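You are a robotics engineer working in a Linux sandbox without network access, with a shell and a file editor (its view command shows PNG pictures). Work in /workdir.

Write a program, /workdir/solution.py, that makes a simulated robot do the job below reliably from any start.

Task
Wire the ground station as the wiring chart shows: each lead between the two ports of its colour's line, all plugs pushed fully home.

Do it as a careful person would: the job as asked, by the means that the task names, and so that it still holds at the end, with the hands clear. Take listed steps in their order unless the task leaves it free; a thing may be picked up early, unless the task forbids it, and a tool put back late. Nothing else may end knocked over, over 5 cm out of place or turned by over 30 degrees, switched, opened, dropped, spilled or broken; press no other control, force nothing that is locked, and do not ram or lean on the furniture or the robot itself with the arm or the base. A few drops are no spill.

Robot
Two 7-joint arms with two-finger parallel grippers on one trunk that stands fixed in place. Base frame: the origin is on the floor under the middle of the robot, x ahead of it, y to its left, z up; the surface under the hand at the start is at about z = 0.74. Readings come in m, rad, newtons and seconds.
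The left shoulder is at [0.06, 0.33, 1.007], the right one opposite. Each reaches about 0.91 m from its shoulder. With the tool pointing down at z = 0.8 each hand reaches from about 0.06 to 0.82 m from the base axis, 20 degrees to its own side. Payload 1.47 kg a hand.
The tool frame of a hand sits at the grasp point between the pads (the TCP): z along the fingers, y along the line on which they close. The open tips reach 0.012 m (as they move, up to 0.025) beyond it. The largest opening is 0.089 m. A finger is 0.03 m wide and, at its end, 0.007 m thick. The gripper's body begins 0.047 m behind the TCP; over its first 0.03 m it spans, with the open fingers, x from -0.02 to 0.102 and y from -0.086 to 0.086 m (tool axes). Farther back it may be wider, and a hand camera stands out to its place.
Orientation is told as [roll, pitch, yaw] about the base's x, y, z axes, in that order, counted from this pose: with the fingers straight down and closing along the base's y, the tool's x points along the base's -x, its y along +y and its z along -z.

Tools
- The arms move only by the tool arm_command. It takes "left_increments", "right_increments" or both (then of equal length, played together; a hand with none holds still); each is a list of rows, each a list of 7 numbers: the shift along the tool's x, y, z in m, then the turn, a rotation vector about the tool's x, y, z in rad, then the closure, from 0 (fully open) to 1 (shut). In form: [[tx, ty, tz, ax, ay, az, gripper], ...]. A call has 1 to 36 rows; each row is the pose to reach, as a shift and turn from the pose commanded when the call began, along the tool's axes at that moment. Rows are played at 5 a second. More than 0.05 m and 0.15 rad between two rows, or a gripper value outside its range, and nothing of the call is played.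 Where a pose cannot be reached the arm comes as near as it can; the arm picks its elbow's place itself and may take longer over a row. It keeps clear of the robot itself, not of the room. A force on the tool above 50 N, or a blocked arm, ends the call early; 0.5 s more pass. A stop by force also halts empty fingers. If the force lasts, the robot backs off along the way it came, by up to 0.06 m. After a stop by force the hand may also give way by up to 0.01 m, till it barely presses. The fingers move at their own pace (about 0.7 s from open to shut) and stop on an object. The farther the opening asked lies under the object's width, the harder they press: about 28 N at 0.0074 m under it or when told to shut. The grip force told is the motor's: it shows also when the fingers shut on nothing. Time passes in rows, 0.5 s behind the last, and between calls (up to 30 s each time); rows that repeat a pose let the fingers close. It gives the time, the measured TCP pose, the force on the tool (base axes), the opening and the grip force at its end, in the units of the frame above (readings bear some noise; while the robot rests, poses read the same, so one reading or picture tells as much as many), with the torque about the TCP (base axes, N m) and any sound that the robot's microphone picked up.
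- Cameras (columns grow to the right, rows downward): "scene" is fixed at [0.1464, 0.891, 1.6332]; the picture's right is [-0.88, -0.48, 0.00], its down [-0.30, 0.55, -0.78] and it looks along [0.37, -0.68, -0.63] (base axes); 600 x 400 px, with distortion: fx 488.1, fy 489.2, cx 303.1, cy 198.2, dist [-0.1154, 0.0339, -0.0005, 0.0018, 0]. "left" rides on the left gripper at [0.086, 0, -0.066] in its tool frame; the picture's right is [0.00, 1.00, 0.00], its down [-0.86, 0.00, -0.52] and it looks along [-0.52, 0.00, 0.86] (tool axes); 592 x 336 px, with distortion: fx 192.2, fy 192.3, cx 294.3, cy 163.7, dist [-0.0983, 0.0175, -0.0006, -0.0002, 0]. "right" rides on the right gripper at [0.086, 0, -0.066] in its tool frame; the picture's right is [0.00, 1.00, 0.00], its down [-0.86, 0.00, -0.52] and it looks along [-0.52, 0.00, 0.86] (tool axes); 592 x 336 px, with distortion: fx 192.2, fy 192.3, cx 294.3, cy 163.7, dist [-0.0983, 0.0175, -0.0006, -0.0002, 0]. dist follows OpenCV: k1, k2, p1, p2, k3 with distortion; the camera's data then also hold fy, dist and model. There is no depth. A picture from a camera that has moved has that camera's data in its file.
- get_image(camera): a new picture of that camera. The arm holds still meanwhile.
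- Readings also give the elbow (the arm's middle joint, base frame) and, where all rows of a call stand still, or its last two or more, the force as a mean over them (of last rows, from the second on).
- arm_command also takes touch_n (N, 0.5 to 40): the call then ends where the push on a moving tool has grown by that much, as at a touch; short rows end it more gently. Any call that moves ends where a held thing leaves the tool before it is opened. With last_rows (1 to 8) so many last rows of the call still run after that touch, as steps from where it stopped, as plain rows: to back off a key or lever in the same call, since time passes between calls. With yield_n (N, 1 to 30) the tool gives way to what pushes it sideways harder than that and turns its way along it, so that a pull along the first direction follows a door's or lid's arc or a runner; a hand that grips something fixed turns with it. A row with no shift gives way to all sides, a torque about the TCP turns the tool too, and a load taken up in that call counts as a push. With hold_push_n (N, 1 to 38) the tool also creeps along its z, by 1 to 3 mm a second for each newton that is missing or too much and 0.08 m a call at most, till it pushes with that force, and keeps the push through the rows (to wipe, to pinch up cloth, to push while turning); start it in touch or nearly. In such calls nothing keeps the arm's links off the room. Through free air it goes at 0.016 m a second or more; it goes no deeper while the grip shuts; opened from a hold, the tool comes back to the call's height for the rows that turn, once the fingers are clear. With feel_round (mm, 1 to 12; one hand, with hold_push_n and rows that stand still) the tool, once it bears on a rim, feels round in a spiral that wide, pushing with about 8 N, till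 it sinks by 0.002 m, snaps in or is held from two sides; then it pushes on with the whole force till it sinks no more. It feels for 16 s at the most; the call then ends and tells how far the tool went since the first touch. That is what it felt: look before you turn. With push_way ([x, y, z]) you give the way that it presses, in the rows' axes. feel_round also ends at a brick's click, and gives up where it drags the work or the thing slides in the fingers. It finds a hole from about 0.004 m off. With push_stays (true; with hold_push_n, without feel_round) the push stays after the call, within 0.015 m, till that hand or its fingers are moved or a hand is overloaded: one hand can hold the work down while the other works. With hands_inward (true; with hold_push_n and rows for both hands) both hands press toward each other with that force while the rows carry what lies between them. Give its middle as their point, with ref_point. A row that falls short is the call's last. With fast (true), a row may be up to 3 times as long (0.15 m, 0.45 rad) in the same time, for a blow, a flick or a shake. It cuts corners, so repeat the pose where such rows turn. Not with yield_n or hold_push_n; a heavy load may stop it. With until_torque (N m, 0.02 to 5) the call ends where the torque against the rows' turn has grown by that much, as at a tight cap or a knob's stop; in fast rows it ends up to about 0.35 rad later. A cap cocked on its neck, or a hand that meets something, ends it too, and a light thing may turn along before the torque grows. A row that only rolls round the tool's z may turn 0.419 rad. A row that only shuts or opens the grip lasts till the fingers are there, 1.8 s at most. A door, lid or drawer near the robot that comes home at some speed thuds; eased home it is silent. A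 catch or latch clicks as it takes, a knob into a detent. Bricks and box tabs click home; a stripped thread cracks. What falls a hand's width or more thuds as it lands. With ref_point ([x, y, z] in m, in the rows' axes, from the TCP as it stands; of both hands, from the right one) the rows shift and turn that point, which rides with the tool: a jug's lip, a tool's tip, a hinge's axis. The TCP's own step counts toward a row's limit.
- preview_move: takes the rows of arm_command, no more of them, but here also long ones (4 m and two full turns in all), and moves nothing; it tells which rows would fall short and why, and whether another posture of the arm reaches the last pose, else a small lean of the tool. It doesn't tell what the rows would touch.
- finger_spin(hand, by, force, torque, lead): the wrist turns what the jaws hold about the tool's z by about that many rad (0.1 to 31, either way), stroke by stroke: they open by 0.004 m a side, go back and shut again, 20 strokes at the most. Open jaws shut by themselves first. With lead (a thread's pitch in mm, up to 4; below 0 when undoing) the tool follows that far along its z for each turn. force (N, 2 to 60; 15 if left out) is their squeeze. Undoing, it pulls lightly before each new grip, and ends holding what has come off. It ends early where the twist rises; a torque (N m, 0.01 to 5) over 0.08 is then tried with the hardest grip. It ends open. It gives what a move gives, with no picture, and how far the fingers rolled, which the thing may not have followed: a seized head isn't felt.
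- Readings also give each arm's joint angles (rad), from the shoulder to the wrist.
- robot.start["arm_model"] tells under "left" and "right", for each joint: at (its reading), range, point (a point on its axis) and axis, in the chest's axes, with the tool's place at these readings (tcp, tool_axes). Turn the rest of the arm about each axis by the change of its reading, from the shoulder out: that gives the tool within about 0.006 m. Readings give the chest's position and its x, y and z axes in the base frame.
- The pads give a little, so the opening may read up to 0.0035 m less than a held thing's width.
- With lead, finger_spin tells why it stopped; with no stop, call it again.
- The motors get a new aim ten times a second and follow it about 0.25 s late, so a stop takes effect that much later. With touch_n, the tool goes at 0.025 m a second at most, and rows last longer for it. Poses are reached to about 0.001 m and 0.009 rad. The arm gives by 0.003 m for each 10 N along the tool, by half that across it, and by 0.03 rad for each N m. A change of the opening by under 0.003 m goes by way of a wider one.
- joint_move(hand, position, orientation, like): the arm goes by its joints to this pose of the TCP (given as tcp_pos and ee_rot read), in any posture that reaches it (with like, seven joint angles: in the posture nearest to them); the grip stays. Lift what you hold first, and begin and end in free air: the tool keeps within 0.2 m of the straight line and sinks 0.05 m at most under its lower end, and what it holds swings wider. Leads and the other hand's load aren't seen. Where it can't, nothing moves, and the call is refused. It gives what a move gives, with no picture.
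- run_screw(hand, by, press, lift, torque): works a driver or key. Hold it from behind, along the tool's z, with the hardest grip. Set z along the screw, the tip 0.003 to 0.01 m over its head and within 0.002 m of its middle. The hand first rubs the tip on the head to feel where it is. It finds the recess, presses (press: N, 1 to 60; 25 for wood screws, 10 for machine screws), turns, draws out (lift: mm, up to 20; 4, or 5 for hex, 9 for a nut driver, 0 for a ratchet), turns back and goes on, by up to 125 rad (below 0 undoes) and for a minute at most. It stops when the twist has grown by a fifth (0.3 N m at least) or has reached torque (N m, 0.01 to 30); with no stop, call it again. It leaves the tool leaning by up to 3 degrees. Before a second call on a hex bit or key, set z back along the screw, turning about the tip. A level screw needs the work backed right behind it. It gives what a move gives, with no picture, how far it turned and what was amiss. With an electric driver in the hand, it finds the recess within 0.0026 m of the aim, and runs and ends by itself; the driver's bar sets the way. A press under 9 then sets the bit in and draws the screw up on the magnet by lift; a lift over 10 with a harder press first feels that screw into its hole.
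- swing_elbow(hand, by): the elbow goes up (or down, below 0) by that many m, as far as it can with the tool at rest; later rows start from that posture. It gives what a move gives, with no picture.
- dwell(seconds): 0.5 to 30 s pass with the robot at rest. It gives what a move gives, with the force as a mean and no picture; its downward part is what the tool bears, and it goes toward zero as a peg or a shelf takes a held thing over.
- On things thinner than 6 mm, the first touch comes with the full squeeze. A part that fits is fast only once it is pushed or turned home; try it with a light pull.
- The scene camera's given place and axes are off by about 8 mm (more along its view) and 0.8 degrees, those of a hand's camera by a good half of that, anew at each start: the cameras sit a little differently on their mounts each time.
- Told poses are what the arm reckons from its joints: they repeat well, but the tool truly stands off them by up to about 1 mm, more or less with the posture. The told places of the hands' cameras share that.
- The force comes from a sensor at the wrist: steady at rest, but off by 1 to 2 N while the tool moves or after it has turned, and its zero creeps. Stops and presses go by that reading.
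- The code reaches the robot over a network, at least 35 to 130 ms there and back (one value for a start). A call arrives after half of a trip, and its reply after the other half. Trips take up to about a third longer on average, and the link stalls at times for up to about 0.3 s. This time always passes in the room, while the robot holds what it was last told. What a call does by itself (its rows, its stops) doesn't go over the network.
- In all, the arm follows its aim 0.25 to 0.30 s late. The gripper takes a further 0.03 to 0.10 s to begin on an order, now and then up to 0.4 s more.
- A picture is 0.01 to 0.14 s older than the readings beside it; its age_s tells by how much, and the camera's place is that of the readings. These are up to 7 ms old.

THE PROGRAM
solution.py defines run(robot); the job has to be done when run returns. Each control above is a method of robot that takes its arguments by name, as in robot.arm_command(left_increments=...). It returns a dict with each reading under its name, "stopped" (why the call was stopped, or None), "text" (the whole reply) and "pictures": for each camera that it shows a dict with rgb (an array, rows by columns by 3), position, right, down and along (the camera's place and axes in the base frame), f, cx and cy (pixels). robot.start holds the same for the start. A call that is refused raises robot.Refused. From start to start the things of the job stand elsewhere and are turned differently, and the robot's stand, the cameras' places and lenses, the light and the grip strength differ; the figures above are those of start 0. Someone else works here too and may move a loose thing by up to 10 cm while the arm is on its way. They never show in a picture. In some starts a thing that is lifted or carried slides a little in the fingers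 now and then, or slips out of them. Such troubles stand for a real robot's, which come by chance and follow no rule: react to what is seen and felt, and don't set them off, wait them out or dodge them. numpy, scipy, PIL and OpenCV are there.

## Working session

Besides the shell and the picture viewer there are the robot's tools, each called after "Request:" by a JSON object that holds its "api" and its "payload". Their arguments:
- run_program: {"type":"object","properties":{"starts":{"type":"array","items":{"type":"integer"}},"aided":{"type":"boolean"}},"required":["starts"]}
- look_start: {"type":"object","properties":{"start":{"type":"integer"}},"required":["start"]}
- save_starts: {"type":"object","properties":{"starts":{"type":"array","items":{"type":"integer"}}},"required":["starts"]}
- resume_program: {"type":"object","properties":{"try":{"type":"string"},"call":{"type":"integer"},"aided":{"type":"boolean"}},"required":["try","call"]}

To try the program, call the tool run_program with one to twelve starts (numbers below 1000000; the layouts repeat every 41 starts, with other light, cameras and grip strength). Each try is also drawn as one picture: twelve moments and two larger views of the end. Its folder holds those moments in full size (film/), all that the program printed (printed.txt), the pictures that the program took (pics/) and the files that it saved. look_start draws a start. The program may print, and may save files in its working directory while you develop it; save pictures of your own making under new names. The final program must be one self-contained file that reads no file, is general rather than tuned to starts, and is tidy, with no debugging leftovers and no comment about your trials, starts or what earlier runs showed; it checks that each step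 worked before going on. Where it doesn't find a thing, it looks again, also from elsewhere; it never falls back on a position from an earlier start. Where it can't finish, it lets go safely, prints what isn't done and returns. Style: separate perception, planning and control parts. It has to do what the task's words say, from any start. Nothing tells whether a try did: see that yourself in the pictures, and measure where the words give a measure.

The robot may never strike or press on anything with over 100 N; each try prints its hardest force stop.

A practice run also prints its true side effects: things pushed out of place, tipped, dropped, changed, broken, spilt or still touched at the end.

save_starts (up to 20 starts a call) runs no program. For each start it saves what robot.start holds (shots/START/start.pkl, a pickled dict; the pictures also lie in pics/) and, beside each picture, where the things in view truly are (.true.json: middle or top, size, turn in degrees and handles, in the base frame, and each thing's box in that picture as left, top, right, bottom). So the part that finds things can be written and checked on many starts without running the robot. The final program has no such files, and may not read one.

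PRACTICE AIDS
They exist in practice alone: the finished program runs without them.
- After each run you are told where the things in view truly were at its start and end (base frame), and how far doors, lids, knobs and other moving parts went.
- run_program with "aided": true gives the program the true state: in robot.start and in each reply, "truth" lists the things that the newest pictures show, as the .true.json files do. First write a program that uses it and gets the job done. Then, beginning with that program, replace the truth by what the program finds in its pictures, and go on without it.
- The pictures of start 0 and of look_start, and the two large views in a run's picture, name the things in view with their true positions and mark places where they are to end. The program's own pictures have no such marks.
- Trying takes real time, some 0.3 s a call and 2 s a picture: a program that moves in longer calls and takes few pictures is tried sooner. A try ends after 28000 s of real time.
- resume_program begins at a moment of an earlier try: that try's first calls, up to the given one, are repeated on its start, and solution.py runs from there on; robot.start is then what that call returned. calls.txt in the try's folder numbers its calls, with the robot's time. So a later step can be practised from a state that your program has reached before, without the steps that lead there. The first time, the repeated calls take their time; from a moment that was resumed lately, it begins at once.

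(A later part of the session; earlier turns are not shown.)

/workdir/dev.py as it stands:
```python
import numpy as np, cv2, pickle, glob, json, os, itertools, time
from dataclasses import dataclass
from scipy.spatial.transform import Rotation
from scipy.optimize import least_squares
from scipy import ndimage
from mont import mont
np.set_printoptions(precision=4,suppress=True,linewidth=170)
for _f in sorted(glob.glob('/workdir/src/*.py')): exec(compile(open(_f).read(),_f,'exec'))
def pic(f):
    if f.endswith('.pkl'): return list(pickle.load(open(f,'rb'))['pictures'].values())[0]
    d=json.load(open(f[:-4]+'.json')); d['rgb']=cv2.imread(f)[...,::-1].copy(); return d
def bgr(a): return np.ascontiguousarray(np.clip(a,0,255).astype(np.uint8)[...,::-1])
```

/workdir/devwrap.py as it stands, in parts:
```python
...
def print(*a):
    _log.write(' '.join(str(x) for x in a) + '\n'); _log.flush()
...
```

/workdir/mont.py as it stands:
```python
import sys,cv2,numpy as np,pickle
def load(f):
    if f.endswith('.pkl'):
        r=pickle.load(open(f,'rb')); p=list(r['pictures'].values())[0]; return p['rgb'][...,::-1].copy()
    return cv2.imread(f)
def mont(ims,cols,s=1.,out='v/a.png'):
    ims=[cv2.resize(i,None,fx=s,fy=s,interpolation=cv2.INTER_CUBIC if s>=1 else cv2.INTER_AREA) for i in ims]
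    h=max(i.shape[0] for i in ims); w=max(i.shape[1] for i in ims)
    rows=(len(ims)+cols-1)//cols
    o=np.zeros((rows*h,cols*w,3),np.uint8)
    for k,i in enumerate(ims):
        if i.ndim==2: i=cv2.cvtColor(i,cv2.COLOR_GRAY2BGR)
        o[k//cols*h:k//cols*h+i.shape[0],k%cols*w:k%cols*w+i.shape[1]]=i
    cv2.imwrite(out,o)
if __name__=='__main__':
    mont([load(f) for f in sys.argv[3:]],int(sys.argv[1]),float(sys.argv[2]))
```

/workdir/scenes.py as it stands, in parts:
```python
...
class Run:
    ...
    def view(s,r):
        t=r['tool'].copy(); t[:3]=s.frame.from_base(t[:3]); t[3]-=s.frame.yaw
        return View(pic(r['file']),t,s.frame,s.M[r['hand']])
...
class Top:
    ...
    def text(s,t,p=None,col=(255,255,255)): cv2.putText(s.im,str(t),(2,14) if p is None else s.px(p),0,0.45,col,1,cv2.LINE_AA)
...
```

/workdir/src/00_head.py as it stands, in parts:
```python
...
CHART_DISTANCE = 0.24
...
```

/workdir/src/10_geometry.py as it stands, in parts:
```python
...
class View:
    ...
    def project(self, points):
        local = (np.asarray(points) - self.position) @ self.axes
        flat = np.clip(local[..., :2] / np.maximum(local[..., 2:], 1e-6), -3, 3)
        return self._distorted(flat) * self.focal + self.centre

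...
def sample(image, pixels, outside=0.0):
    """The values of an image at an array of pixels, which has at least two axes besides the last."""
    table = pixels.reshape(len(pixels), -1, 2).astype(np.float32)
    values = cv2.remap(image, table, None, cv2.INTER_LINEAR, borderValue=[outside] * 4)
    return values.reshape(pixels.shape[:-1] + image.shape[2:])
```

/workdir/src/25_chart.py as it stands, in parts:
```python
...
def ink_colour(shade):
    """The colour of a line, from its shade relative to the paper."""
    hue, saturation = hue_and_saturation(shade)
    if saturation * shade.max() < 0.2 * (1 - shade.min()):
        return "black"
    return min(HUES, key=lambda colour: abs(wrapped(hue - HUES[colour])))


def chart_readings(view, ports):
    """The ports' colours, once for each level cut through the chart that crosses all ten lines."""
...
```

Request:
{"api": "run_program", "payload": {"starts": [0,1,2,3,4,5,6,7,8,9,11,12], "aided": true}}

```text
start 0: the program ran to its end; ended at 37 s after 35 calls; force stops 0; side effects: none; picture: runs/012_start0/film.png
truly, at the start (base frame, m): red lead middle [0.386, -0.045, 0.744]; red plug middle [0.499, 0.007, 0.746], turned -76.0 degrees; red plug middle [0.509, -0.043, 0.746], turned -81.0 degrees; blue lead middle [0.464, -0.324, 0.742]; blue plug middle [0.551, -0.236, 0.746], turned -57.0 degrees; blue plug middle [0.579, -0.279, 0.746], turned -57.0 degrees; black lead middle [0.394, 0.113, 0.743]; black plug middle [0.506, 0.167, 0.746], turned -76.0 degrees; black plug middle [0.519, 0.116, 0.746], turned -76.0 degrees; yellow lead middle [0.467, -0.045, 0.743]; yellow plug middle [0.587, 0.001, 0.746], turned -81.0 degrees; yellow plug middle [0.592, -0.05, 0.746], turned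 -79.0 degrees; green lead middle [0.468, 0.249, 0.743]; green plug middle [0.592, 0.276, 0.746], turned -90.0 degrees; green plug middle [0.592, 0.224, 0.746], turned -90.0 degrees; signal booster middle [0.43, 0.454, 0.769], turned -90.0 degrees
truly, at the end (base frame, m): red lead middle [0.386, -0.045, 0.744]; red plug middle [0.499, 0.007, 0.746], turned -76.0 degrees; red plug middle [0.509, -0.043, 0.746], turned -81.0 degrees; blue lead middle [0.464, -0.324, 0.742]; blue plug middle [0.551, -0.236, 0.746], turned -57.0 degrees; blue plug middle [0.579, -0.279, 0.746], turned -57.0 degrees; black lead middle [0.394, 0.113, 0.743]; black plug middle [0.506, 0.167, 0.746], turned -76.0 degrees; black plug middle [0.519, 0.116, 0.746], turned -76.0 degrees; yellow lead middle [0.467, -0.045, 0.743]; yellow plug middle [0.587, 0.001, 0.746], turned -81.0 degrees; yellow plug middle [0.592, -0.05, 0.746], turned -79.0 degrees; green lead middle [0.468, 0.249, 0.743]; green plug middle [0.592, 0.276, 0.746], turned -90.0 degrees; green plug middle [0.592, 0.224, 0.746], turned -90.0 degrees; wiring chart middle [0.878, 0.078, 0.903], turned -89.0 degrees

start 1: the program ran to its end; ended at 40 s after 35 calls; force stops 0; side effects: none; picture: runs/012_start1/film.png
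truly, at the start (base frame, m): red lead middle [0.342, 0.082, 0.743]; red plug middle [0.467, 0.077, 0.746], turned -105.0 degrees; red plug middle [0.454, 0.026, 0.746], turned -105.0 degrees; blue lead middle [0.345, -0.225, 0.743]; blue plug middle [0.434, -0.137, 0.746], turned -57.0 degrees; blue plug middle [0.462, -0.181, 0.746], turned -57.0 degrees; black lead middle [0.415, 0.102, 0.743]; black plug middle [0.536, 0.116, 0.746], turned -95.0 degrees; black plug middle [0.532, 0.064, 0.746], turned -95.0 degrees; yellow lead middle [0.356, -0.104, 0.743]; yellow plug middle [0.464, -0.04, 0.746], turned -71.0 degrees; yellow plug middle [0.481, -0.089, 0.746], turned -71.0 degrees; green lead middle [0.264, 0.185, 0.741]; green plug middle [0.385, 0.221, 0.746], turned -86.0 degrees; green plug middle [0.389, 0.169, 0.746], turned -86.0 degrees; signal booster middle [0.38, 0.504, 0.769], turned -90.0 degrees
truly, at the end (base frame, m): red lead middle [0.342, 0.082, 0.743]; red plug middle [0.467, 0.077, 0.746], turned -105.0 degrees; red plug middle [0.454, 0.026, 0.746], turned -105.0 degrees; blue lead middle [0.345, -0.225, 0.743]; blue plug middle [0.434, -0.137, 0.746], turned -57.0 degrees; blue plug middle [0.462, -0.181, 0.746], turned -57.0 degrees; black lead middle [0.415, 0.102, 0.743]; black plug middle [0.536, 0.116, 0.746], turned -95.0 degrees; black plug middle [0.532, 0.064, 0.746], turned -95.0 degrees; yellow lead middle [0.356, -0.104, 0.743]; yellow plug middle [0.464, -0.04, 0.746], turned -71.0 degrees; yellow plug middle [0.481, -0.089, 0.746], turned -71.0 degrees; green lead middle [0.264, 0.185, 0.741]; green plug middle [0.385, 0.221, 0.746], turned -86.0 degrees; green plug middle [0.389, 0.169, 0.746], turned -86.0 degrees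; wiring chart middle [0.819, 0.111, 0.903], turned -94.0 degrees

start 2: the program ran to its end; ended at 32 s after 35 calls; force stops 0; side effects: none; picture: runs/012_start2/film.png
truly, at the start (base frame, m): red lead middle [0.312, 0.022, 0.743]; red plug middle [0.437, 0.02, 0.746], turned -103.0 degrees; red plug middle [0.425, -0.031, 0.746], turned -103.0 degrees; blue lead middle [0.308, -0.171, 0.744]; blue plug middle [0.429, -0.205, 0.746], turned -117.0 degrees; blue plug middle [0.402, -0.25, 0.746], turned -114.0 degrees; black lead middle [0.332, 0.159, 0.743]; black plug middle [0.456, 0.16, 0.746], turned -101.0 degrees; black plug middle [0.446, 0.109, 0.746], turned -101.0 degrees; yellow lead middle [0.316, -0.139, 0.744]; yellow plug middle [0.436, -0.1, 0.746], turned -86.0 degrees; yellow plug middle [0.442, -0.152, 0.746], turned -86.0 degrees; green lead middle [0.33, 0.259, 0.743]; green plug middle [0.455, 0.278, 0.746], turned -93.0 degrees; green plug middle [0.452, 0.226, 0.746], turned -93.0 degrees; wiring chart middle [0.777, 0.074, 0.903], turned -88.0 degrees
truly, at the end (base frame, m): red lead middle [0.312, 0.022, 0.743]; red plug middle [0.437, 0.02, 0.746], turned -103.0 degrees; red plug middle [0.425, -0.031, 0.746], turned -103.0 degrees; blue lead middle [0.308, -0.171, 0.744]; blue plug middle [0.429, -0.205, 0.746], turned -117.0 degrees; blue plug middle [0.402, -0.25, 0.746], turned -114.0 degrees; black lead middle [0.332, 0.159, 0.743]; black plug middle [0.456, 0.16, 0.746], turned -101.0 degrees; black plug middle [0.446, 0.109, 0.746], turned -101.0 degrees; yellow lead middle [0.316, -0.139, 0.744]; yellow plug middle [0.436, -0.1, 0.746], turned -86.0 degrees; yellow plug middle [0.442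, -0.152, 0.746], turned -86.0 degrees; green lead middle [0.33, 0.259, 0.743]; green plug middle [0.455, 0.278, 0.746], turned -93.0 degrees; green plug middle [0.452, 0.226, 0.746], turned -93.0 degrees; wiring chart middle [0.777, 0.074, 0.903], turned -88.0 degrees

start 3: the program ran to its end; ended at 35 s after 35 calls; force stops 0; side effects: none; picture: runs/012_start3/film.png
truly, at the start (base frame, m): red lead middle [0.417, -0.097, 0.743]; red plug middle [0.537, -0.064, 0.746], turned -87.0 degrees; red plug middle [0.54, -0.116, 0.746], turned -87.0 degrees; blue lead middle [0.432, -0.342, 0.743]; blue plug middle [0.556, -0.334, 0.746], turned -98.0 degrees; blue plug middle [0.548, -0.385, 0.746], turned -98.0 degrees; black lead middle [0.412, 0.012, 0.743]; black plug middle [0.535, 0.026, 0.746], turned -96.0 degrees; black plug middle [0.53, -0.026, 0.746], turned -96.0 degrees; yellow lead middle [0.349, -0.19, 0.742]; yellow plug middle [0.471, -0.158, 0.746], turned -87.0 degrees; yellow plug middle [0.474, -0.21, 0.746], turned -87.0 degrees; green lead middle [0.375, 0.182, 0.743]; green plug middle [0.496, 0.146, 0.746], turned -119.0 degrees; green plug middle [0.471, 0.1, 0.746], turned -119.0 degrees; signal booster middle [0.43, 0.354, 0.769], turned -90.0 degrees
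truly, at the end (base frame, m): red lead middle [0.417, -0.097, 0.743]; red plug middle [0.537, -0.064, 0.746], turned -87.0 degrees; red plug middle [0.54, -0.116, 0.746], turned -87.0 degrees; blue lead middle [0.432, -0.342, 0.743]; blue plug middle [0.556, -0.334, 0.746], turned -98.0 degrees; blue plug middle [0.548, -0.385, 0.746], turned -98.0 degrees; black lead middle [0.412, 0.012, 0.743]; black plug middle [0.535, 0.026, 0.746], turned -96.0 degrees; black plug middle [0.53, -0.026, 0.746], turned -96.0 degrees; yellow lead middle [0.349, -0.19, 0.742]; yellow plug middle [0.471, -0.158, 0.746], turned -87.0 degrees; yellow plug middle [0.474, -0.21, 0.746], turned -87.0 degrees; green lead middle [0.375, 0.182, 0.743]; green plug middle [0.496, 0.146, 0.746], turned -119.0 degrees; green plug middle [0.471, 0.1, 0.746], turned -119.0 degrees; wiring chart middle [0.879, -0.04, 0.903], turned -90.0 degrees

start 4: the program ran to its end; ended at 32 s after 35 calls; force stops 0; side effects: none; picture: runs/012_start4/film.png
truly, at the start (base frame, m): red lead middle [0.353, 0.039, 0.743]; red plug middle [0.466, 0.091, 0.746], turned -78.0 degrees; red plug middle [0.477, 0.04, 0.746], turned -78.0 degrees; blue lead middle [0.307, -0.191, 0.743]; blue plug middle [0.425, -0.15, 0.746], turned -83.0 degrees; blue plug middle [0.431, -0.202, 0.746], turned -83.0 degrees; black lead middle [0.411, 0.201, 0.743]; black plug middle [0.534, 0.186, 0.746], turned -109.0 degrees; black plug middle [0.517, 0.137, 0.746], turned -109.0 degrees; yellow lead middle [0.398, -0.099, 0.743]; yellow plug middle [0.517, -0.058, 0.746], turned -83.0 degrees; yellow plug middle [0.524, -0.11, 0.746], turned -83.0 degrees; green lead middle [0.413,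 0.265, 0.743]; green plug middle [0.532, 0.307, 0.746], turned -82.0 degrees; green plug middle [0.539, 0.255, 0.746], turned -86.0 degrees; signal booster middle [0.38, 0.504, 0.769], turned -90.0 degrees
truly, at the end (base frame, m): red lead middle [0.353, 0.039, 0.743]; red plug middle [0.466, 0.091, 0.746], turned -78.0 degrees; red plug middle [0.477, 0.04, 0.746], turned -78.0 degrees; blue lead middle [0.307, -0.191, 0.743]; blue plug middle [0.425, -0.15, 0.746], turned -83.0 degrees; blue plug middle [0.431, -0.202, 0.746], turned -83.0 degrees; black lead middle [0.411, 0.201, 0.743]; black plug middle [0.534, 0.186, 0.746], turned -109.0 degrees; black plug middle [0.517, 0.137, 0.746], turned -109.0 degrees; yellow lead middle [0.398, -0.099, 0.743]; yellow plug middle [0.517, -0.058, 0.746], turned -83.0 degrees; yellow plug middle [0.524, -0.11, 0.746], turned -83.0 degrees; green lead middle [0.413, 0.265, 0.743]; green plug middle [0.532, 0.307, 0.746], turned -82.0 degrees; green plug middle [0.539, 0.255, 0.746], turned -86.0 degrees; wiring chart middle [0.829, 0.11, 0.903], turned -90.0 degrees

start 5: the program ran to its end; ended at 37 s after 35 calls; force stops 0; side effects: none; picture: runs/012_start5/film.png
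truly, at the start (base frame, m): red lead middle [0.333, 0.145, 0.743]; red plug middle [0.447, 0.096, 0.746], turned -121.0 degrees; red plug middle [0.418, 0.053, 0.746], turned -127.0 degrees; blue lead middle [0.265, -0.012, 0.744]; blue plug middle [0.393, -0.023, 0.746], turned -102.0 degrees; blue plug middle [0.37, -0.069, 0.746], turned -109.0 degrees; black lead middle [0.295, 0.245, 0.743]; black plug middle [0.418, 0.208, 0.746], turned -111.0 degrees; black plug middle [0.392, 0.178, 0.746], turned -114.0 degrees; yellow lead middle [0.353, 0.012, 0.743]; yellow plug middle [0.479, -0.011, 0.746], turned -112.0 degrees; yellow plug middle [0.457, -0.057, 0.746], turned -110.0 degrees; green lead middle [0.342, 0.349, 0.743]; green plug middle [0.462, 0.403, 0.746], turned -74.0 degrees; green plug middle [0.462, 0.349, 0.746], turned -70.0 degrees; signal booster middle [0.33, 0.554, 0.769], turned -90.0 degrees
truly, at the end (base frame, m): red lead middle [0.333, 0.145, 0.743]; red plug middle [0.447, 0.096, 0.746], turned -121.0 degrees; red plug middle [0.418, 0.053, 0.746], turned -127.0 degrees; blue lead middle [0.265, -0.012, 0.744]; blue plug middle [0.393, -0.023, 0.746], turned -102.0 degrees; blue plug middle [0.37, -0.069, 0.746], turned -109.0 degrees; black lead middle [0.295, 0.245, 0.743]; black plug middle [0.418, 0.208, 0.746], turned -111.0 degrees; black plug middle [0.392, 0.178, 0.746], turned -114.0 degrees; yellow lead middle [0.353, 0.012, 0.743]; yellow plug middle [0.479, -0.011, 0.746], turned -112.0 degrees; yellow plug middle [0.457, -0.057, 0.746], turned -110.0 degrees; green lead middle [0.342, 0.349, 0.743]; green plug middle [0.462, 0.403, 0.746], turned -74.0 degrees; green plug middle [0.462, 0.349, 0.746], turned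 -70.0 degrees; wiring chart middle [0.771, 0.173, 0.903], turned -91.0 degrees

start 6: the program ran to its end; ended at 38 s after 41 calls; force stops 0; side effects: none; picture: runs/012_start6/film.png
truly, at the start (base frame, m): red lead middle [0.474, 0.183, 0.743]; red plug middle [0.588, 0.135, 0.746], turned -125.0 degrees; red plug middle [0.559, 0.092, 0.746], turned -125.0 degrees; blue lead middle [0.431, -0.203, 0.743]; blue plug middle [0.544, -0.15, 0.746], turned -77.0 degrees; blue plug middle [0.556, -0.201, 0.746], turned -77.0 degrees; black lead middle [0.389, 0.204, 0.744]; black plug middle [0.511, 0.225, 0.746], turned -92.0 degrees; black plug middle [0.509, 0.173, 0.746], turned -93.0 degrees; yellow lead middle [0.407, 0.059, 0.743]; yellow plug middle [0.529, 0.026, 0.746], turned -117.0 degrees; yellow plug middle [0.505, -0.02, 0.746], turned -117.0 degrees; green lead middle [0.43, 0.39, 0.743]; green plug middle [0.556, 0.407, 0.746], turned -94.0 degrees; green plug middle [0.552, 0.356, 0.746], turned -94.0 degrees; signal booster middle [0.43, 0.554, 0.769], turned -90.0 degrees
truly, at the end (base frame, m): red lead middle [0.474, 0.183, 0.743]; red plug middle [0.588, 0.135, 0.746], turned -125.0 degrees; red plug middle [0.559, 0.092, 0.746], turned -125.0 degrees; blue lead middle [0.431, -0.203, 0.743]; blue plug middle [0.544, -0.15, 0.746], turned -77.0 degrees; blue plug middle [0.556, -0.201, 0.746], turned -77.0 degrees; black lead middle [0.389, 0.204, 0.744]; black plug middle [0.511, 0.225, 0.746], turned -92.0 degrees; black plug middle [0.509, 0.173, 0.746], turned -93.0 degrees; yellow lead middle [0.407, 0.059, 0.743]; yellow plug middle [0.529, 0.026, 0.746], turned -117.0 degrees; yellow plug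 middle [0.505, -0.02, 0.746], turned -117.0 degrees; green lead middle [0.43, 0.39, 0.743]; green plug middle [0.556, 0.407, 0.746], turned -94.0 degrees; green plug middle [0.552, 0.356, 0.746], turned -94.0 degrees; wiring chart middle [0.856, 0.062, 0.903], turned -98.0 degrees

start 7: the program ran to its end; ended at 33 s after 35 calls; force stops 0; side effects: none; picture: runs/012_start7/film.png
truly, at the start (base frame, m): red lead middle [0.345, -0.007, 0.743]; red plug middle [0.464, 0.03, 0.746], turned -80.0 degrees; red plug middle [0.469, -0.023, 0.746], turned -84.0 degrees; blue lead middle [0.365, -0.162, 0.743]; blue plug middle [0.479, -0.213, 0.746], turned -125.0 degrees; blue plug middle [0.447, -0.254, 0.746], turned -129.0 degrees; black lead middle [0.358, 0.179, 0.743]; black plug middle [0.481, 0.161, 0.746], turned -110.0 degrees; black plug middle [0.463, 0.112, 0.746], turned -110.0 degrees; yellow lead middle [0.336, -0.068, 0.743]; yellow plug middle [0.461, -0.067, 0.746], turned -103.0 degrees; yellow plug middle [0.455, -0.117, 0.746], turned -102.0 degrees; green lead middle [0.334, 0.331, 0.743]; green plug middle [0.453, 0.288, 0.746], turned -121.0 degrees; green plug middle [0.426, 0.244, 0.746], turned -121.0 degrees; wiring chart middle [0.767, 0.084, 0.903], turned -95.0 degrees
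truly, at the end (base frame, m): red lead middle [0.345, -0.007, 0.743]; red plug middle [0.464, 0.03, 0.746], turned -80.0 degrees; red plug middle [0.469, -0.023, 0.746], turned -84.0 degrees; blue lead middle [0.365, -0.162, 0.743]; blue plug middle [0.479, -0.213, 0.746], turned -125.0 degrees; blue plug middle [0.447, -0.254, 0.746], turned -129.0 degrees; black lead middle [0.358, 0.179, 0.743]; black plug middle [0.481, 0.161, 0.746], turned -110.0 degrees; black plug middle [0.463, 0.112, 0.746], turned -110.0 degrees; yellow lead middle [0.336, -0.068, 0.743]; yellow plug middle [0.461, -0.067, 0.746], turned -103.0 degrees; yellow plug middle [0.455, -0.117, 0.746], turned -102.0 degrees; green lead middle [0.334, 0.331, 0.743]; green plug middle [0.453, 0.288, 0.746], turned -121.0 degrees; green plug middle [0.426, 0.244, 0.746], turned -121.0 degrees; wiring chart middle [0.767, 0.084, 0.903], turned -95.0 degrees

start 8: the program ran to its end; ended at 33 s after 35 calls; force stops 0; side effects: none; picture: runs/012_start8/film.png
truly, at the start (base frame, m): red lead middle [0.346, -0.016, 0.743]; red plug middle [0.46, 0.035, 0.746], turned -78.0 degrees; red plug middle [0.47, -0.016, 0.746], turned -78.0 degrees; blue lead middle [0.276, -0.17, 0.743]; blue plug middle [0.401, -0.177, 0.746], turned -105.0 degrees; blue plug middle [0.387, -0.227, 0.746], turned -105.0 degrees; black lead middle [0.337, 0.143, 0.743]; black plug middle [0.459, 0.167, 0.746], turned -91.0 degrees; black plug middle [0.458, 0.115, 0.746], turned -91.0 degrees; yellow lead middle [0.324, -0.05, 0.744]; yellow plug middle [0.449, -0.075, 0.746], turned -111.0 degrees; yellow plug middle [0.427, -0.122, 0.746], turned -114.0 degrees; green lead middle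 [0.363, 0.257, 0.743]; green plug middle [0.475, 0.316, 0.746], turned -74.0 degrees; green plug middle [0.489, 0.266, 0.746], turned -74.0 degrees; signal booster middle [0.33, 0.454, 0.769], turned -90.0 degrees
truly, at the end (base frame, m): red lead middle [0.346, -0.016, 0.743]; red plug middle [0.46, 0.035, 0.746], turned -78.0 degrees; red plug middle [0.47, -0.016, 0.746], turned -78.0 degrees; blue lead middle [0.276, -0.17, 0.743]; blue plug middle [0.401, -0.177, 0.746], turned -105.0 degrees; blue plug middle [0.387, -0.227, 0.746], turned -105.0 degrees; black lead middle [0.337, 0.143, 0.743]; black plug middle [0.459, 0.167, 0.746], turned -91.0 degrees; black plug middle [0.458, 0.115, 0.746], turned -91.0 degrees; yellow lead middle [0.324, -0.05, 0.744]; yellow plug middle [0.449, -0.075, 0.746], turned -111.0 degrees; yellow plug middle [0.427, -0.122, 0.746], turned -114.0 degrees; green lead middle [0.363, 0.257, 0.743]; green plug middle [0.475, 0.316, 0.746], turned -74.0 degrees; green plug middle [0.489, 0.266, 0.746], turned -74.0 degrees; wiring chart middle [0.775, 0.066, 0.903], turned -90.0 degrees

start 9: the program ran to its end; ended at 35 s after 35 calls; force stops 0; side effects: none; picture: runs/012_start9/film.png
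truly, at the start (base frame, m): red lead middle [0.393, 0.025, 0.744]; red plug middle [0.517, 0.012, 0.746], turned -109.0 degrees; red plug middle [0.5, -0.037, 0.746], turned -108.0 degrees; blue lead middle [0.337, -0.165, 0.745]; blue plug middle [0.47, -0.189, 0.746], turned -105.0 degrees; blue plug middle [0.427, -0.232, 0.746], turned -106.0 degrees; black lead middle [0.351, 0.076, 0.743]; black plug middle [0.448, 0.153, 0.746], turned -62.0 degrees; black plug middle [0.47, 0.11, 0.746], turned -71.0 degrees; yellow lead middle [0.341, -0.142, 0.743]; yellow plug middle [0.458, -0.098, 0.746], turned -81.0 degrees; yellow plug middle [0.468, -0.15, 0.746], turned -86.0 degrees; green lead middle [0.405, 0.196, 0.743]; green plug middle [0.498, 0.282, 0.746], turned -59.0 degrees; green plug middle [0.524, 0.237, 0.746], turned -59.0 degrees; signal booster middle [0.38, 0.454, 0.769], turned -90.0 degrees
truly, at the end (base frame, m): red lead middle [0.393, 0.025, 0.744]; red plug middle [0.517, 0.012, 0.746], turned -109.0 degrees; red plug middle [0.5, -0.037, 0.746], turned -108.0 degrees; blue lead middle [0.337, -0.165, 0.745]; blue plug middle [0.47, -0.189, 0.746], turned -105.0 degrees; blue plug middle [0.427, -0.232, 0.746], turned -106.0 degrees; black lead middle [0.351, 0.076, 0.743]; black plug middle [0.448, 0.153, 0.746], turned -62.0 degrees; black plug middle [0.47, 0.11, 0.746], turned -71.0 degrees; yellow lead middle [0.341, -0.142, 0.743]; yellow plug middle [0.458, -0.098, 0.746], turned -81.0 degrees; yellow plug middle [0.468, -0.15, 0.746], turned -86.0 degrees; green lead middle [0.405, 0.196, 0.743]; green plug middle [0.498, 0.282, 0.746], turned -59.0 degrees; green plug middle [0.524, 0.237, 0.746], turned -59.0 degrees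; wiring chart middle [0.835, 0.048, 0.903], turned -90.0 degrees

start 11: the program ran to its end; ended at 36 s after 35 calls; force stops 0; side effects: none; picture: runs/012_start11/film.png
truly, at the start (base frame, m): red lead middle [0.446, -0.018, 0.743]; red plug middle [0.555, 0.041, 0.746], turned -74.0 degrees; red plug middle [0.57, -0.009, 0.746], turned -74.0 degrees; blue lead middle [0.448, -0.163, 0.745]; blue plug middle [0.574, -0.191, 0.746], turned -112.0 degrees; blue plug middle [0.543, -0.231, 0.746], turned -106.0 degrees; black lead middle [0.464, 0.098, 0.743]; black plug middle [0.576, 0.152, 0.746], turned -76.0 degrees; black plug middle [0.588, 0.101, 0.746], turned -76.0 degrees; yellow lead middle [0.455, -0.132, 0.743]; yellow plug middle [0.568, -0.078, 0.746], turned -77.0 degrees; yellow plug middle [0.582, -0.128, 0.746], turned -77.0 degrees; green lead middle [0.468, 0.34, 0.743]; green plug middle [0.591, 0.312, 0.746], turned -115.0 degrees; green plug middle [0.569, 0.265, 0.746], turned -115.0 degrees; signal booster middle [0.43, 0.454, 0.769], turned -90.0 degrees
truly, at the end (base frame, m): red lead middle [0.446, -0.018, 0.743]; red plug middle [0.555, 0.041, 0.746], turned -74.0 degrees; red plug middle [0.57, -0.009, 0.746], turned -74.0 degrees; blue lead middle [0.448, -0.163, 0.745]; blue plug middle [0.574, -0.191, 0.746], turned -112.0 degrees; blue plug middle [0.543, -0.231, 0.746], turned -106.0 degrees; black lead middle [0.464, 0.098, 0.743]; black plug middle [0.576, 0.152, 0.746], turned -76.0 degrees; black plug middle [0.588, 0.101, 0.746], turned -76.0 degrees; yellow lead middle [0.455, -0.132, 0.743]; yellow plug middle [0.568, -0.078, 0.746], turned -77.0 degrees; yellow plug middle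 [0.582, -0.128, 0.746], turned -77.0 degrees; green lead middle [0.468, 0.34, 0.743]; green plug middle [0.591, 0.312, 0.746], turned -115.0 degrees; green plug middle [0.569, 0.265, 0.746], turned -115.0 degrees; wiring chart middle [0.871, 0.088, 0.903], turned -93.0 degrees

start 12: the program ran to its end; ended at 35 s after 35 calls; force stops 0; side effects: none; picture: runs/012_start12/film.png
truly, at the start (base frame, m): red lead middle [0.329, 0.003, 0.744]; red plug middle [0.45, 0.039, 0.746], turned -82.0 degrees; red plug middle [0.45, -0.01, 0.746], turned -88.0 degrees; blue lead middle [0.334, -0.209, 0.743]; blue plug middle [0.457, -0.189, 0.746], turned -93.0 degrees; blue plug middle [0.454, -0.241, 0.746], turned -93.0 degrees; black lead middle [0.333, 0.072, 0.743]; black plug middle [0.436, 0.157, 0.746], turned -61.0 degrees; black plug middle [0.442, 0.106, 0.746], turned -56.0 degrees; yellow lead middle [0.342, -0.072, 0.744]; yellow plug middle [0.466, -0.093, 0.746], turned -111.0 degrees; yellow plug middle [0.449, -0.142, 0.746], turned -112.0 degrees; green lead middle [0.294, 0.303, 0.743]; green plug middle [0.417, 0.272, 0.746], turned -116.0 degrees; green plug middle [0.394, 0.226, 0.746], turned -116.0 degrees; signal booster middle [0.33, 0.454, 0.769], turned -90.0 degrees
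truly, at the end (base frame, m): red lead middle [0.329, 0.003, 0.744]; red plug middle [0.45, 0.039, 0.746], turned -82.0 degrees; red plug middle [0.45, -0.01, 0.746], turned -88.0 degrees; blue lead middle [0.334, -0.209, 0.743]; blue plug middle [0.457, -0.189, 0.746], turned -93.0 degrees; blue plug middle [0.454, -0.241, 0.746], turned -93.0 degrees; black lead middle [0.333, 0.072, 0.743]; black plug middle [0.436, 0.157, 0.746], turned -61.0 degrees; black plug middle [0.442, 0.106, 0.746], turned -56.0 degrees; yellow lead middle [0.342, -0.072, 0.744]; yellow plug middle [0.466, -0.093, 0.746], turned -111.0 degrees; yellow plug middle [0.449, -0.142, 0.746], turned -112.0 degrees; green lead middle [0.294, 0.303, 0.743]; green plug middle [0.417, 0.272, 0.746], turned -116.0 degrees; green plug middle [0.394, 0.226, 0.746], turned -116.0 degrees; wiring chart middle [0.757, -0.015, 0.903], turned -97.0 degrees
```

```bash
cd /workdir && for s in 0 1 2 3 4 5 6 7 8 9 11 12; do echo $s $(grep -h "bundle error\|^chart\|short" runs/012_start$s/log.txt | sed "s/('blue', 'yellow', 'red', 'red', 'blue', 'black', 'yellow', 'green', 'green', 'black')/OK/" | cut -c1-200); done; cat > t6.py <<'E'
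from scenes import *
import dev
np.set_printoptions(precision=1)
dev.print=lambda *a:None
ims=[]
for s in sys.argv[1:]:
    r=Run(f'012_start{s}'); a=Top(views=[r.view(x) for x in r.R[-8:]],res=0.00125); a.text(s); ims.append(a.im)
mont(ims,3)
E
python3 t6.py 0 1 2 3 4 5 6 7 8 9 11 12
```

```text
0 bundle error 0.10462983930203507 chart Counter({OK: 64})
1 bundle error 0.08596379861189775 chart Counter({OK: 66})
2 bundle error 0.0652627511297772 chart Counter({OK: 60})
3 bundle error 0.13226364612590658 chart Counter({OK: 64})
4 bundle error 0.10014451454089798 chart Counter({OK: 63})
5 bundle error 0.07360354919619283 chart Counter({OK: 65})
6 bundle error 0.061962805774544716 chart Counter({OK: 1}) chart Counter({OK: 1}) chart Counter({OK: 37})
7 bundle error 0.07145012105600301 chart Counter({OK: 66})
8 bundle error 0.06315066491994514 chart Counter({OK: 66})
9 bundle error 0.0826262618875262 chart Counter({OK: 62})
11 bundle error 0.08961890009219653 chart Counter({OK: 65})
12 bundle error 0.09244669388317561 chart Counter({OK: 67})
```

View /workdir/v/a.png

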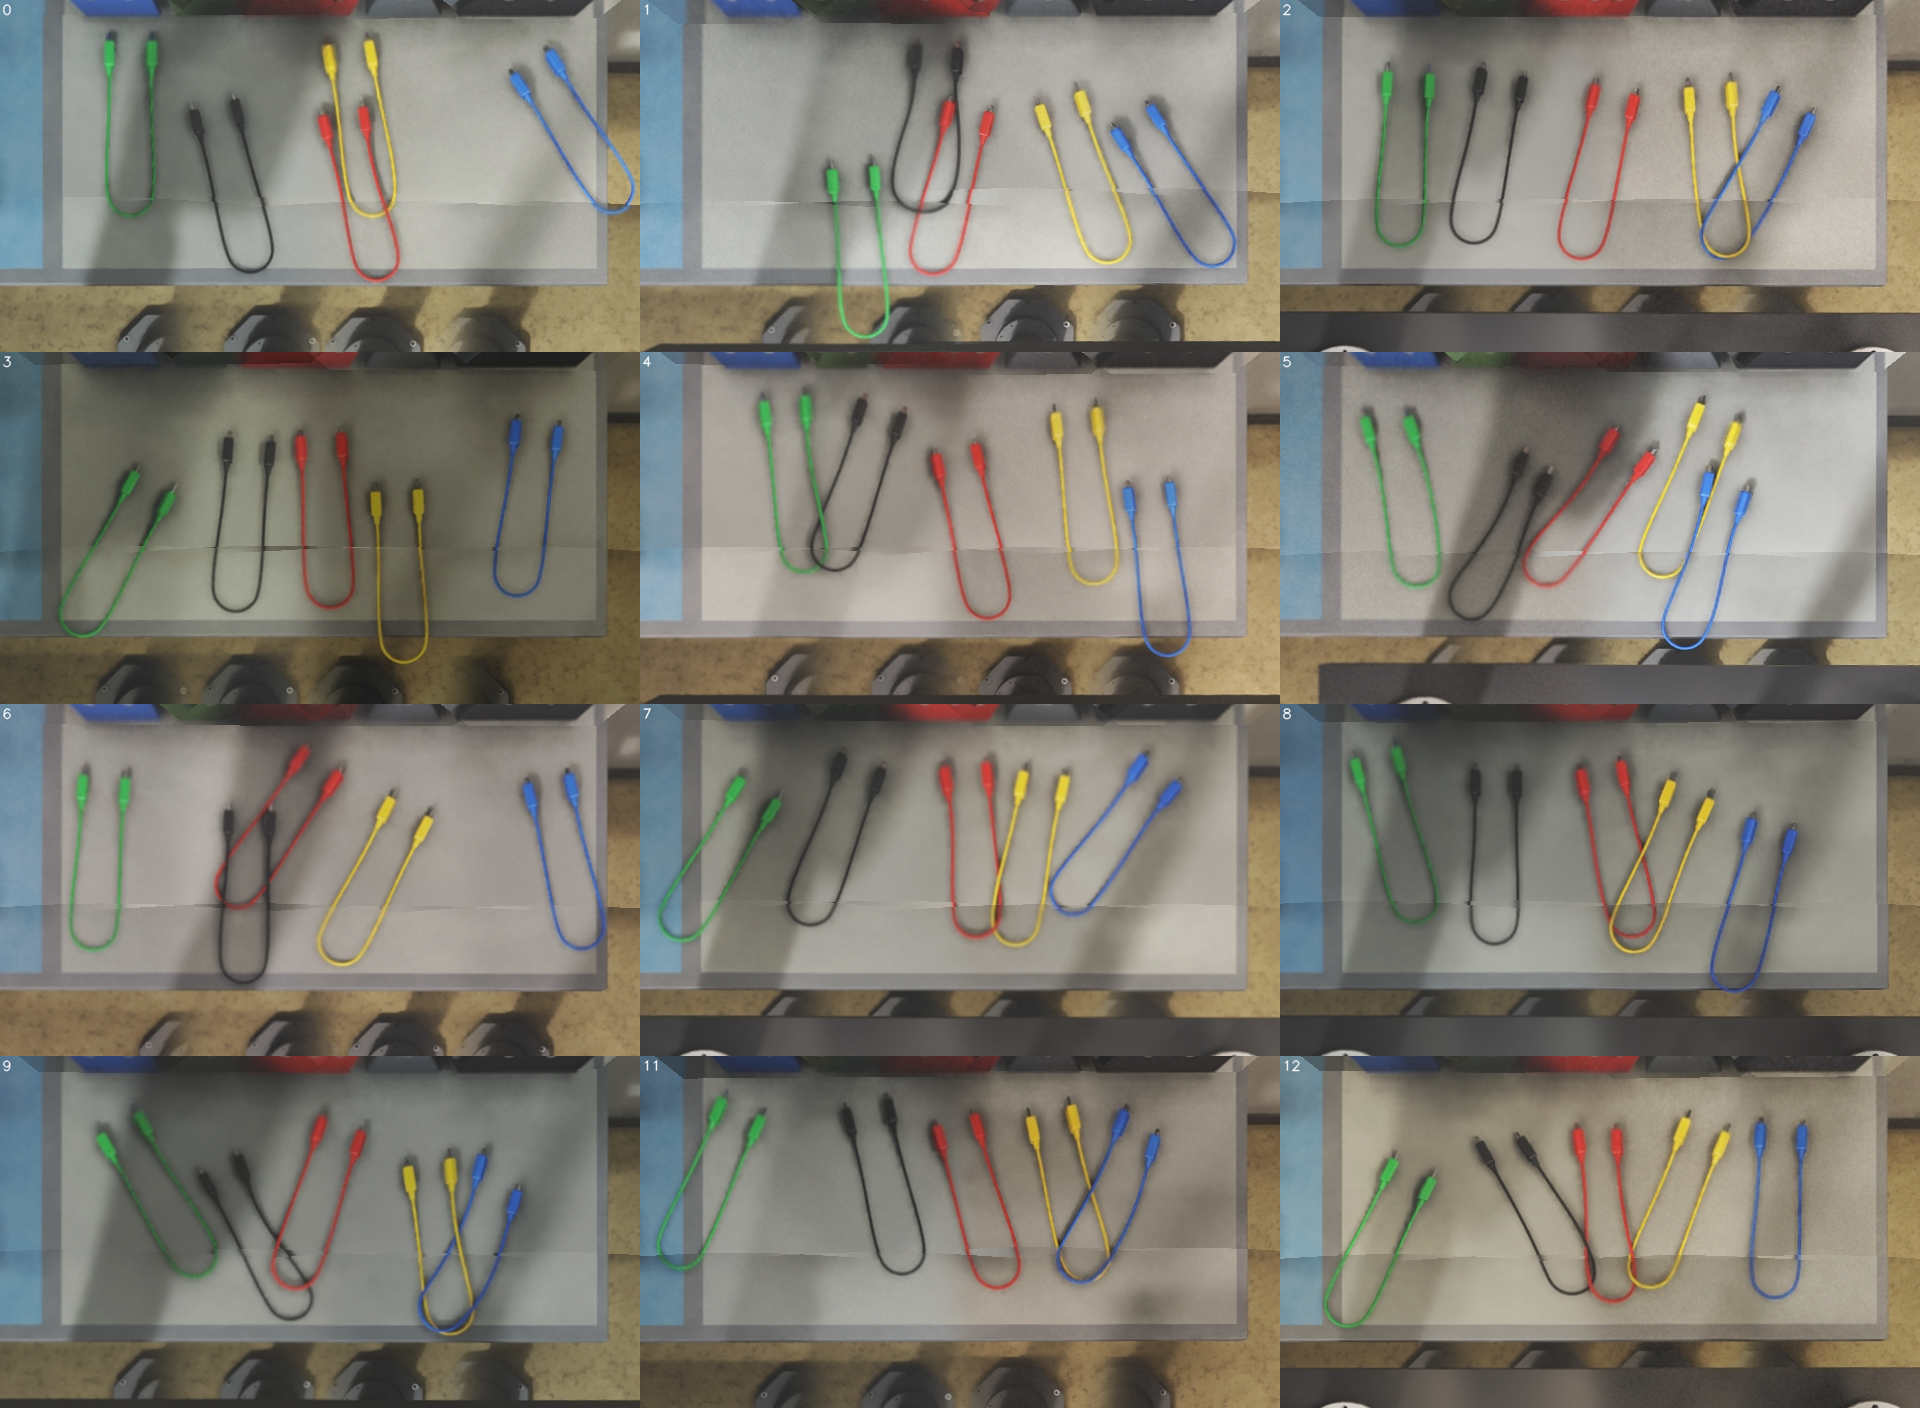

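```bash
cd /workdir && cat > t7.py <<'E'
from scenes import *
r=Run('012_start6'); ims=[]
for x in r.R[12:18]:
    view=r.view(x); step=0.001
    y, z = np.meshgrid(np.arange(0.4, -0.4, -step), np.arange(0.08, 0.30, step))
    pixels = view.project(np.stack([np.full_like(y, CHART_DISTANCE), y, z], -1))
    sheet = cv2.GaussianBlur(sample(view.rgb, pixels), (0, 0), sigmaX=0.8, sigmaY=2.0)
    shade = sheet / np.maximum(cv2.morphologyEx(sheet, cv2.MORPH_CLOSE, np.ones((1, 19), np.uint8)), 1)
    ims.append(bgr(sheet[::-1]))
    for k in (70,85):
        row=shade[k]; lines, _ = find_peaks(1 - row.min(1), height=0.13, prominence=0.1, distance=9)
        print(len(chart_readings(view,r.ports)),[(int(l),ink_colour(row[l])[:3],round(float(1-row[l].min()),2)) for l in lines])
mont(ims,2)
E
python3 t7.py
```

```text
0 [(267, 'blu', 0.2), (297, 'yel', 0.32), (444, 'blu', 0.23), (479, 'bla', 0.28), (535, 'yel', 0.14), (698, 'bla', 0.25)]
0 [(265, 'blu', 0.37), (297, 'yel', 0.35), (441, 'blu', 0.25), (476, 'bla', 0.29), (530, 'yel', 0.15), (690, 'bla', 0.27)]
1 [(236, 'blu', 0.24), (262, 'yel', 0.17), (393, 'blu', 0.32), (424, 'bla', 0.43), (473, 'yel', 0.25), (618, 'bla', 0.56)]
1 [(241, 'blu', 0.36), (268, 'yel', 0.3), (397, 'blu', 0.33), (427, 'bla', 0.42), (476, 'yel', 0.25), (618, 'bla', 0.6)]
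0 [(229, 'bla', 0.19), (265, 'blu', 0.41), (296, 'yel', 0.4), (444, 'blu', 0.24), (479, 'bla', 0.3), (535, 'yel', 0.16), (699, 'bla', 0.27)]
0 [(265, 'blu', 0.43), (296, 'yel', 0.38), (441, 'blu', 0.24), (476, 'bla', 0.3), (530, 'yel', 0.16), (691, 'bla', 0.27)]
0 [(235, 'blu', 0.37), (262, 'yel', 0.33), (394, 'blu', 0.33), (425, 'bla', 0.42), (475, 'yel', 0.28), (621, 'bla', 0.54), (682, 'bla', 0.26)]
0 [(241, 'blu', 0.36), (269, 'yel', 0.32), (398, 'blu', 0.33), (429, 'bla', 0.44), (478, 'yel', 0.29), (621, 'bla', 0.51), (679, 'yel', 0.26)]
10 [(269, 'blu', 0.25), (300, 'yel', 0.3), (447, 'blu', 0.21), (482, 'bla', 0.26), (537, 'yel', 0.14), (697, 'bla', 0.22)]
10 [(268, 'blu', 0.33), (299, 'yel', 0.28), (444, 'blu', 0.2), (478, 'bla', 0.25), (691, 'bla', 0.24)]
27 [(235, 'blu', 0.25), (261, 'yel', 0.2), (390, 'blu', 0.29), (420, 'bla', 0.37), (469, 'yel', 0.22), (610, 'bla', 0.48)]
27 [(240, 'blu', 0.35), (268, 'yel', 0.28), (395, 'blu', 0.29), (425, 'bla', 0.38), (472, 'yel', 0.22), (610, 'bla', 0.44)]
```

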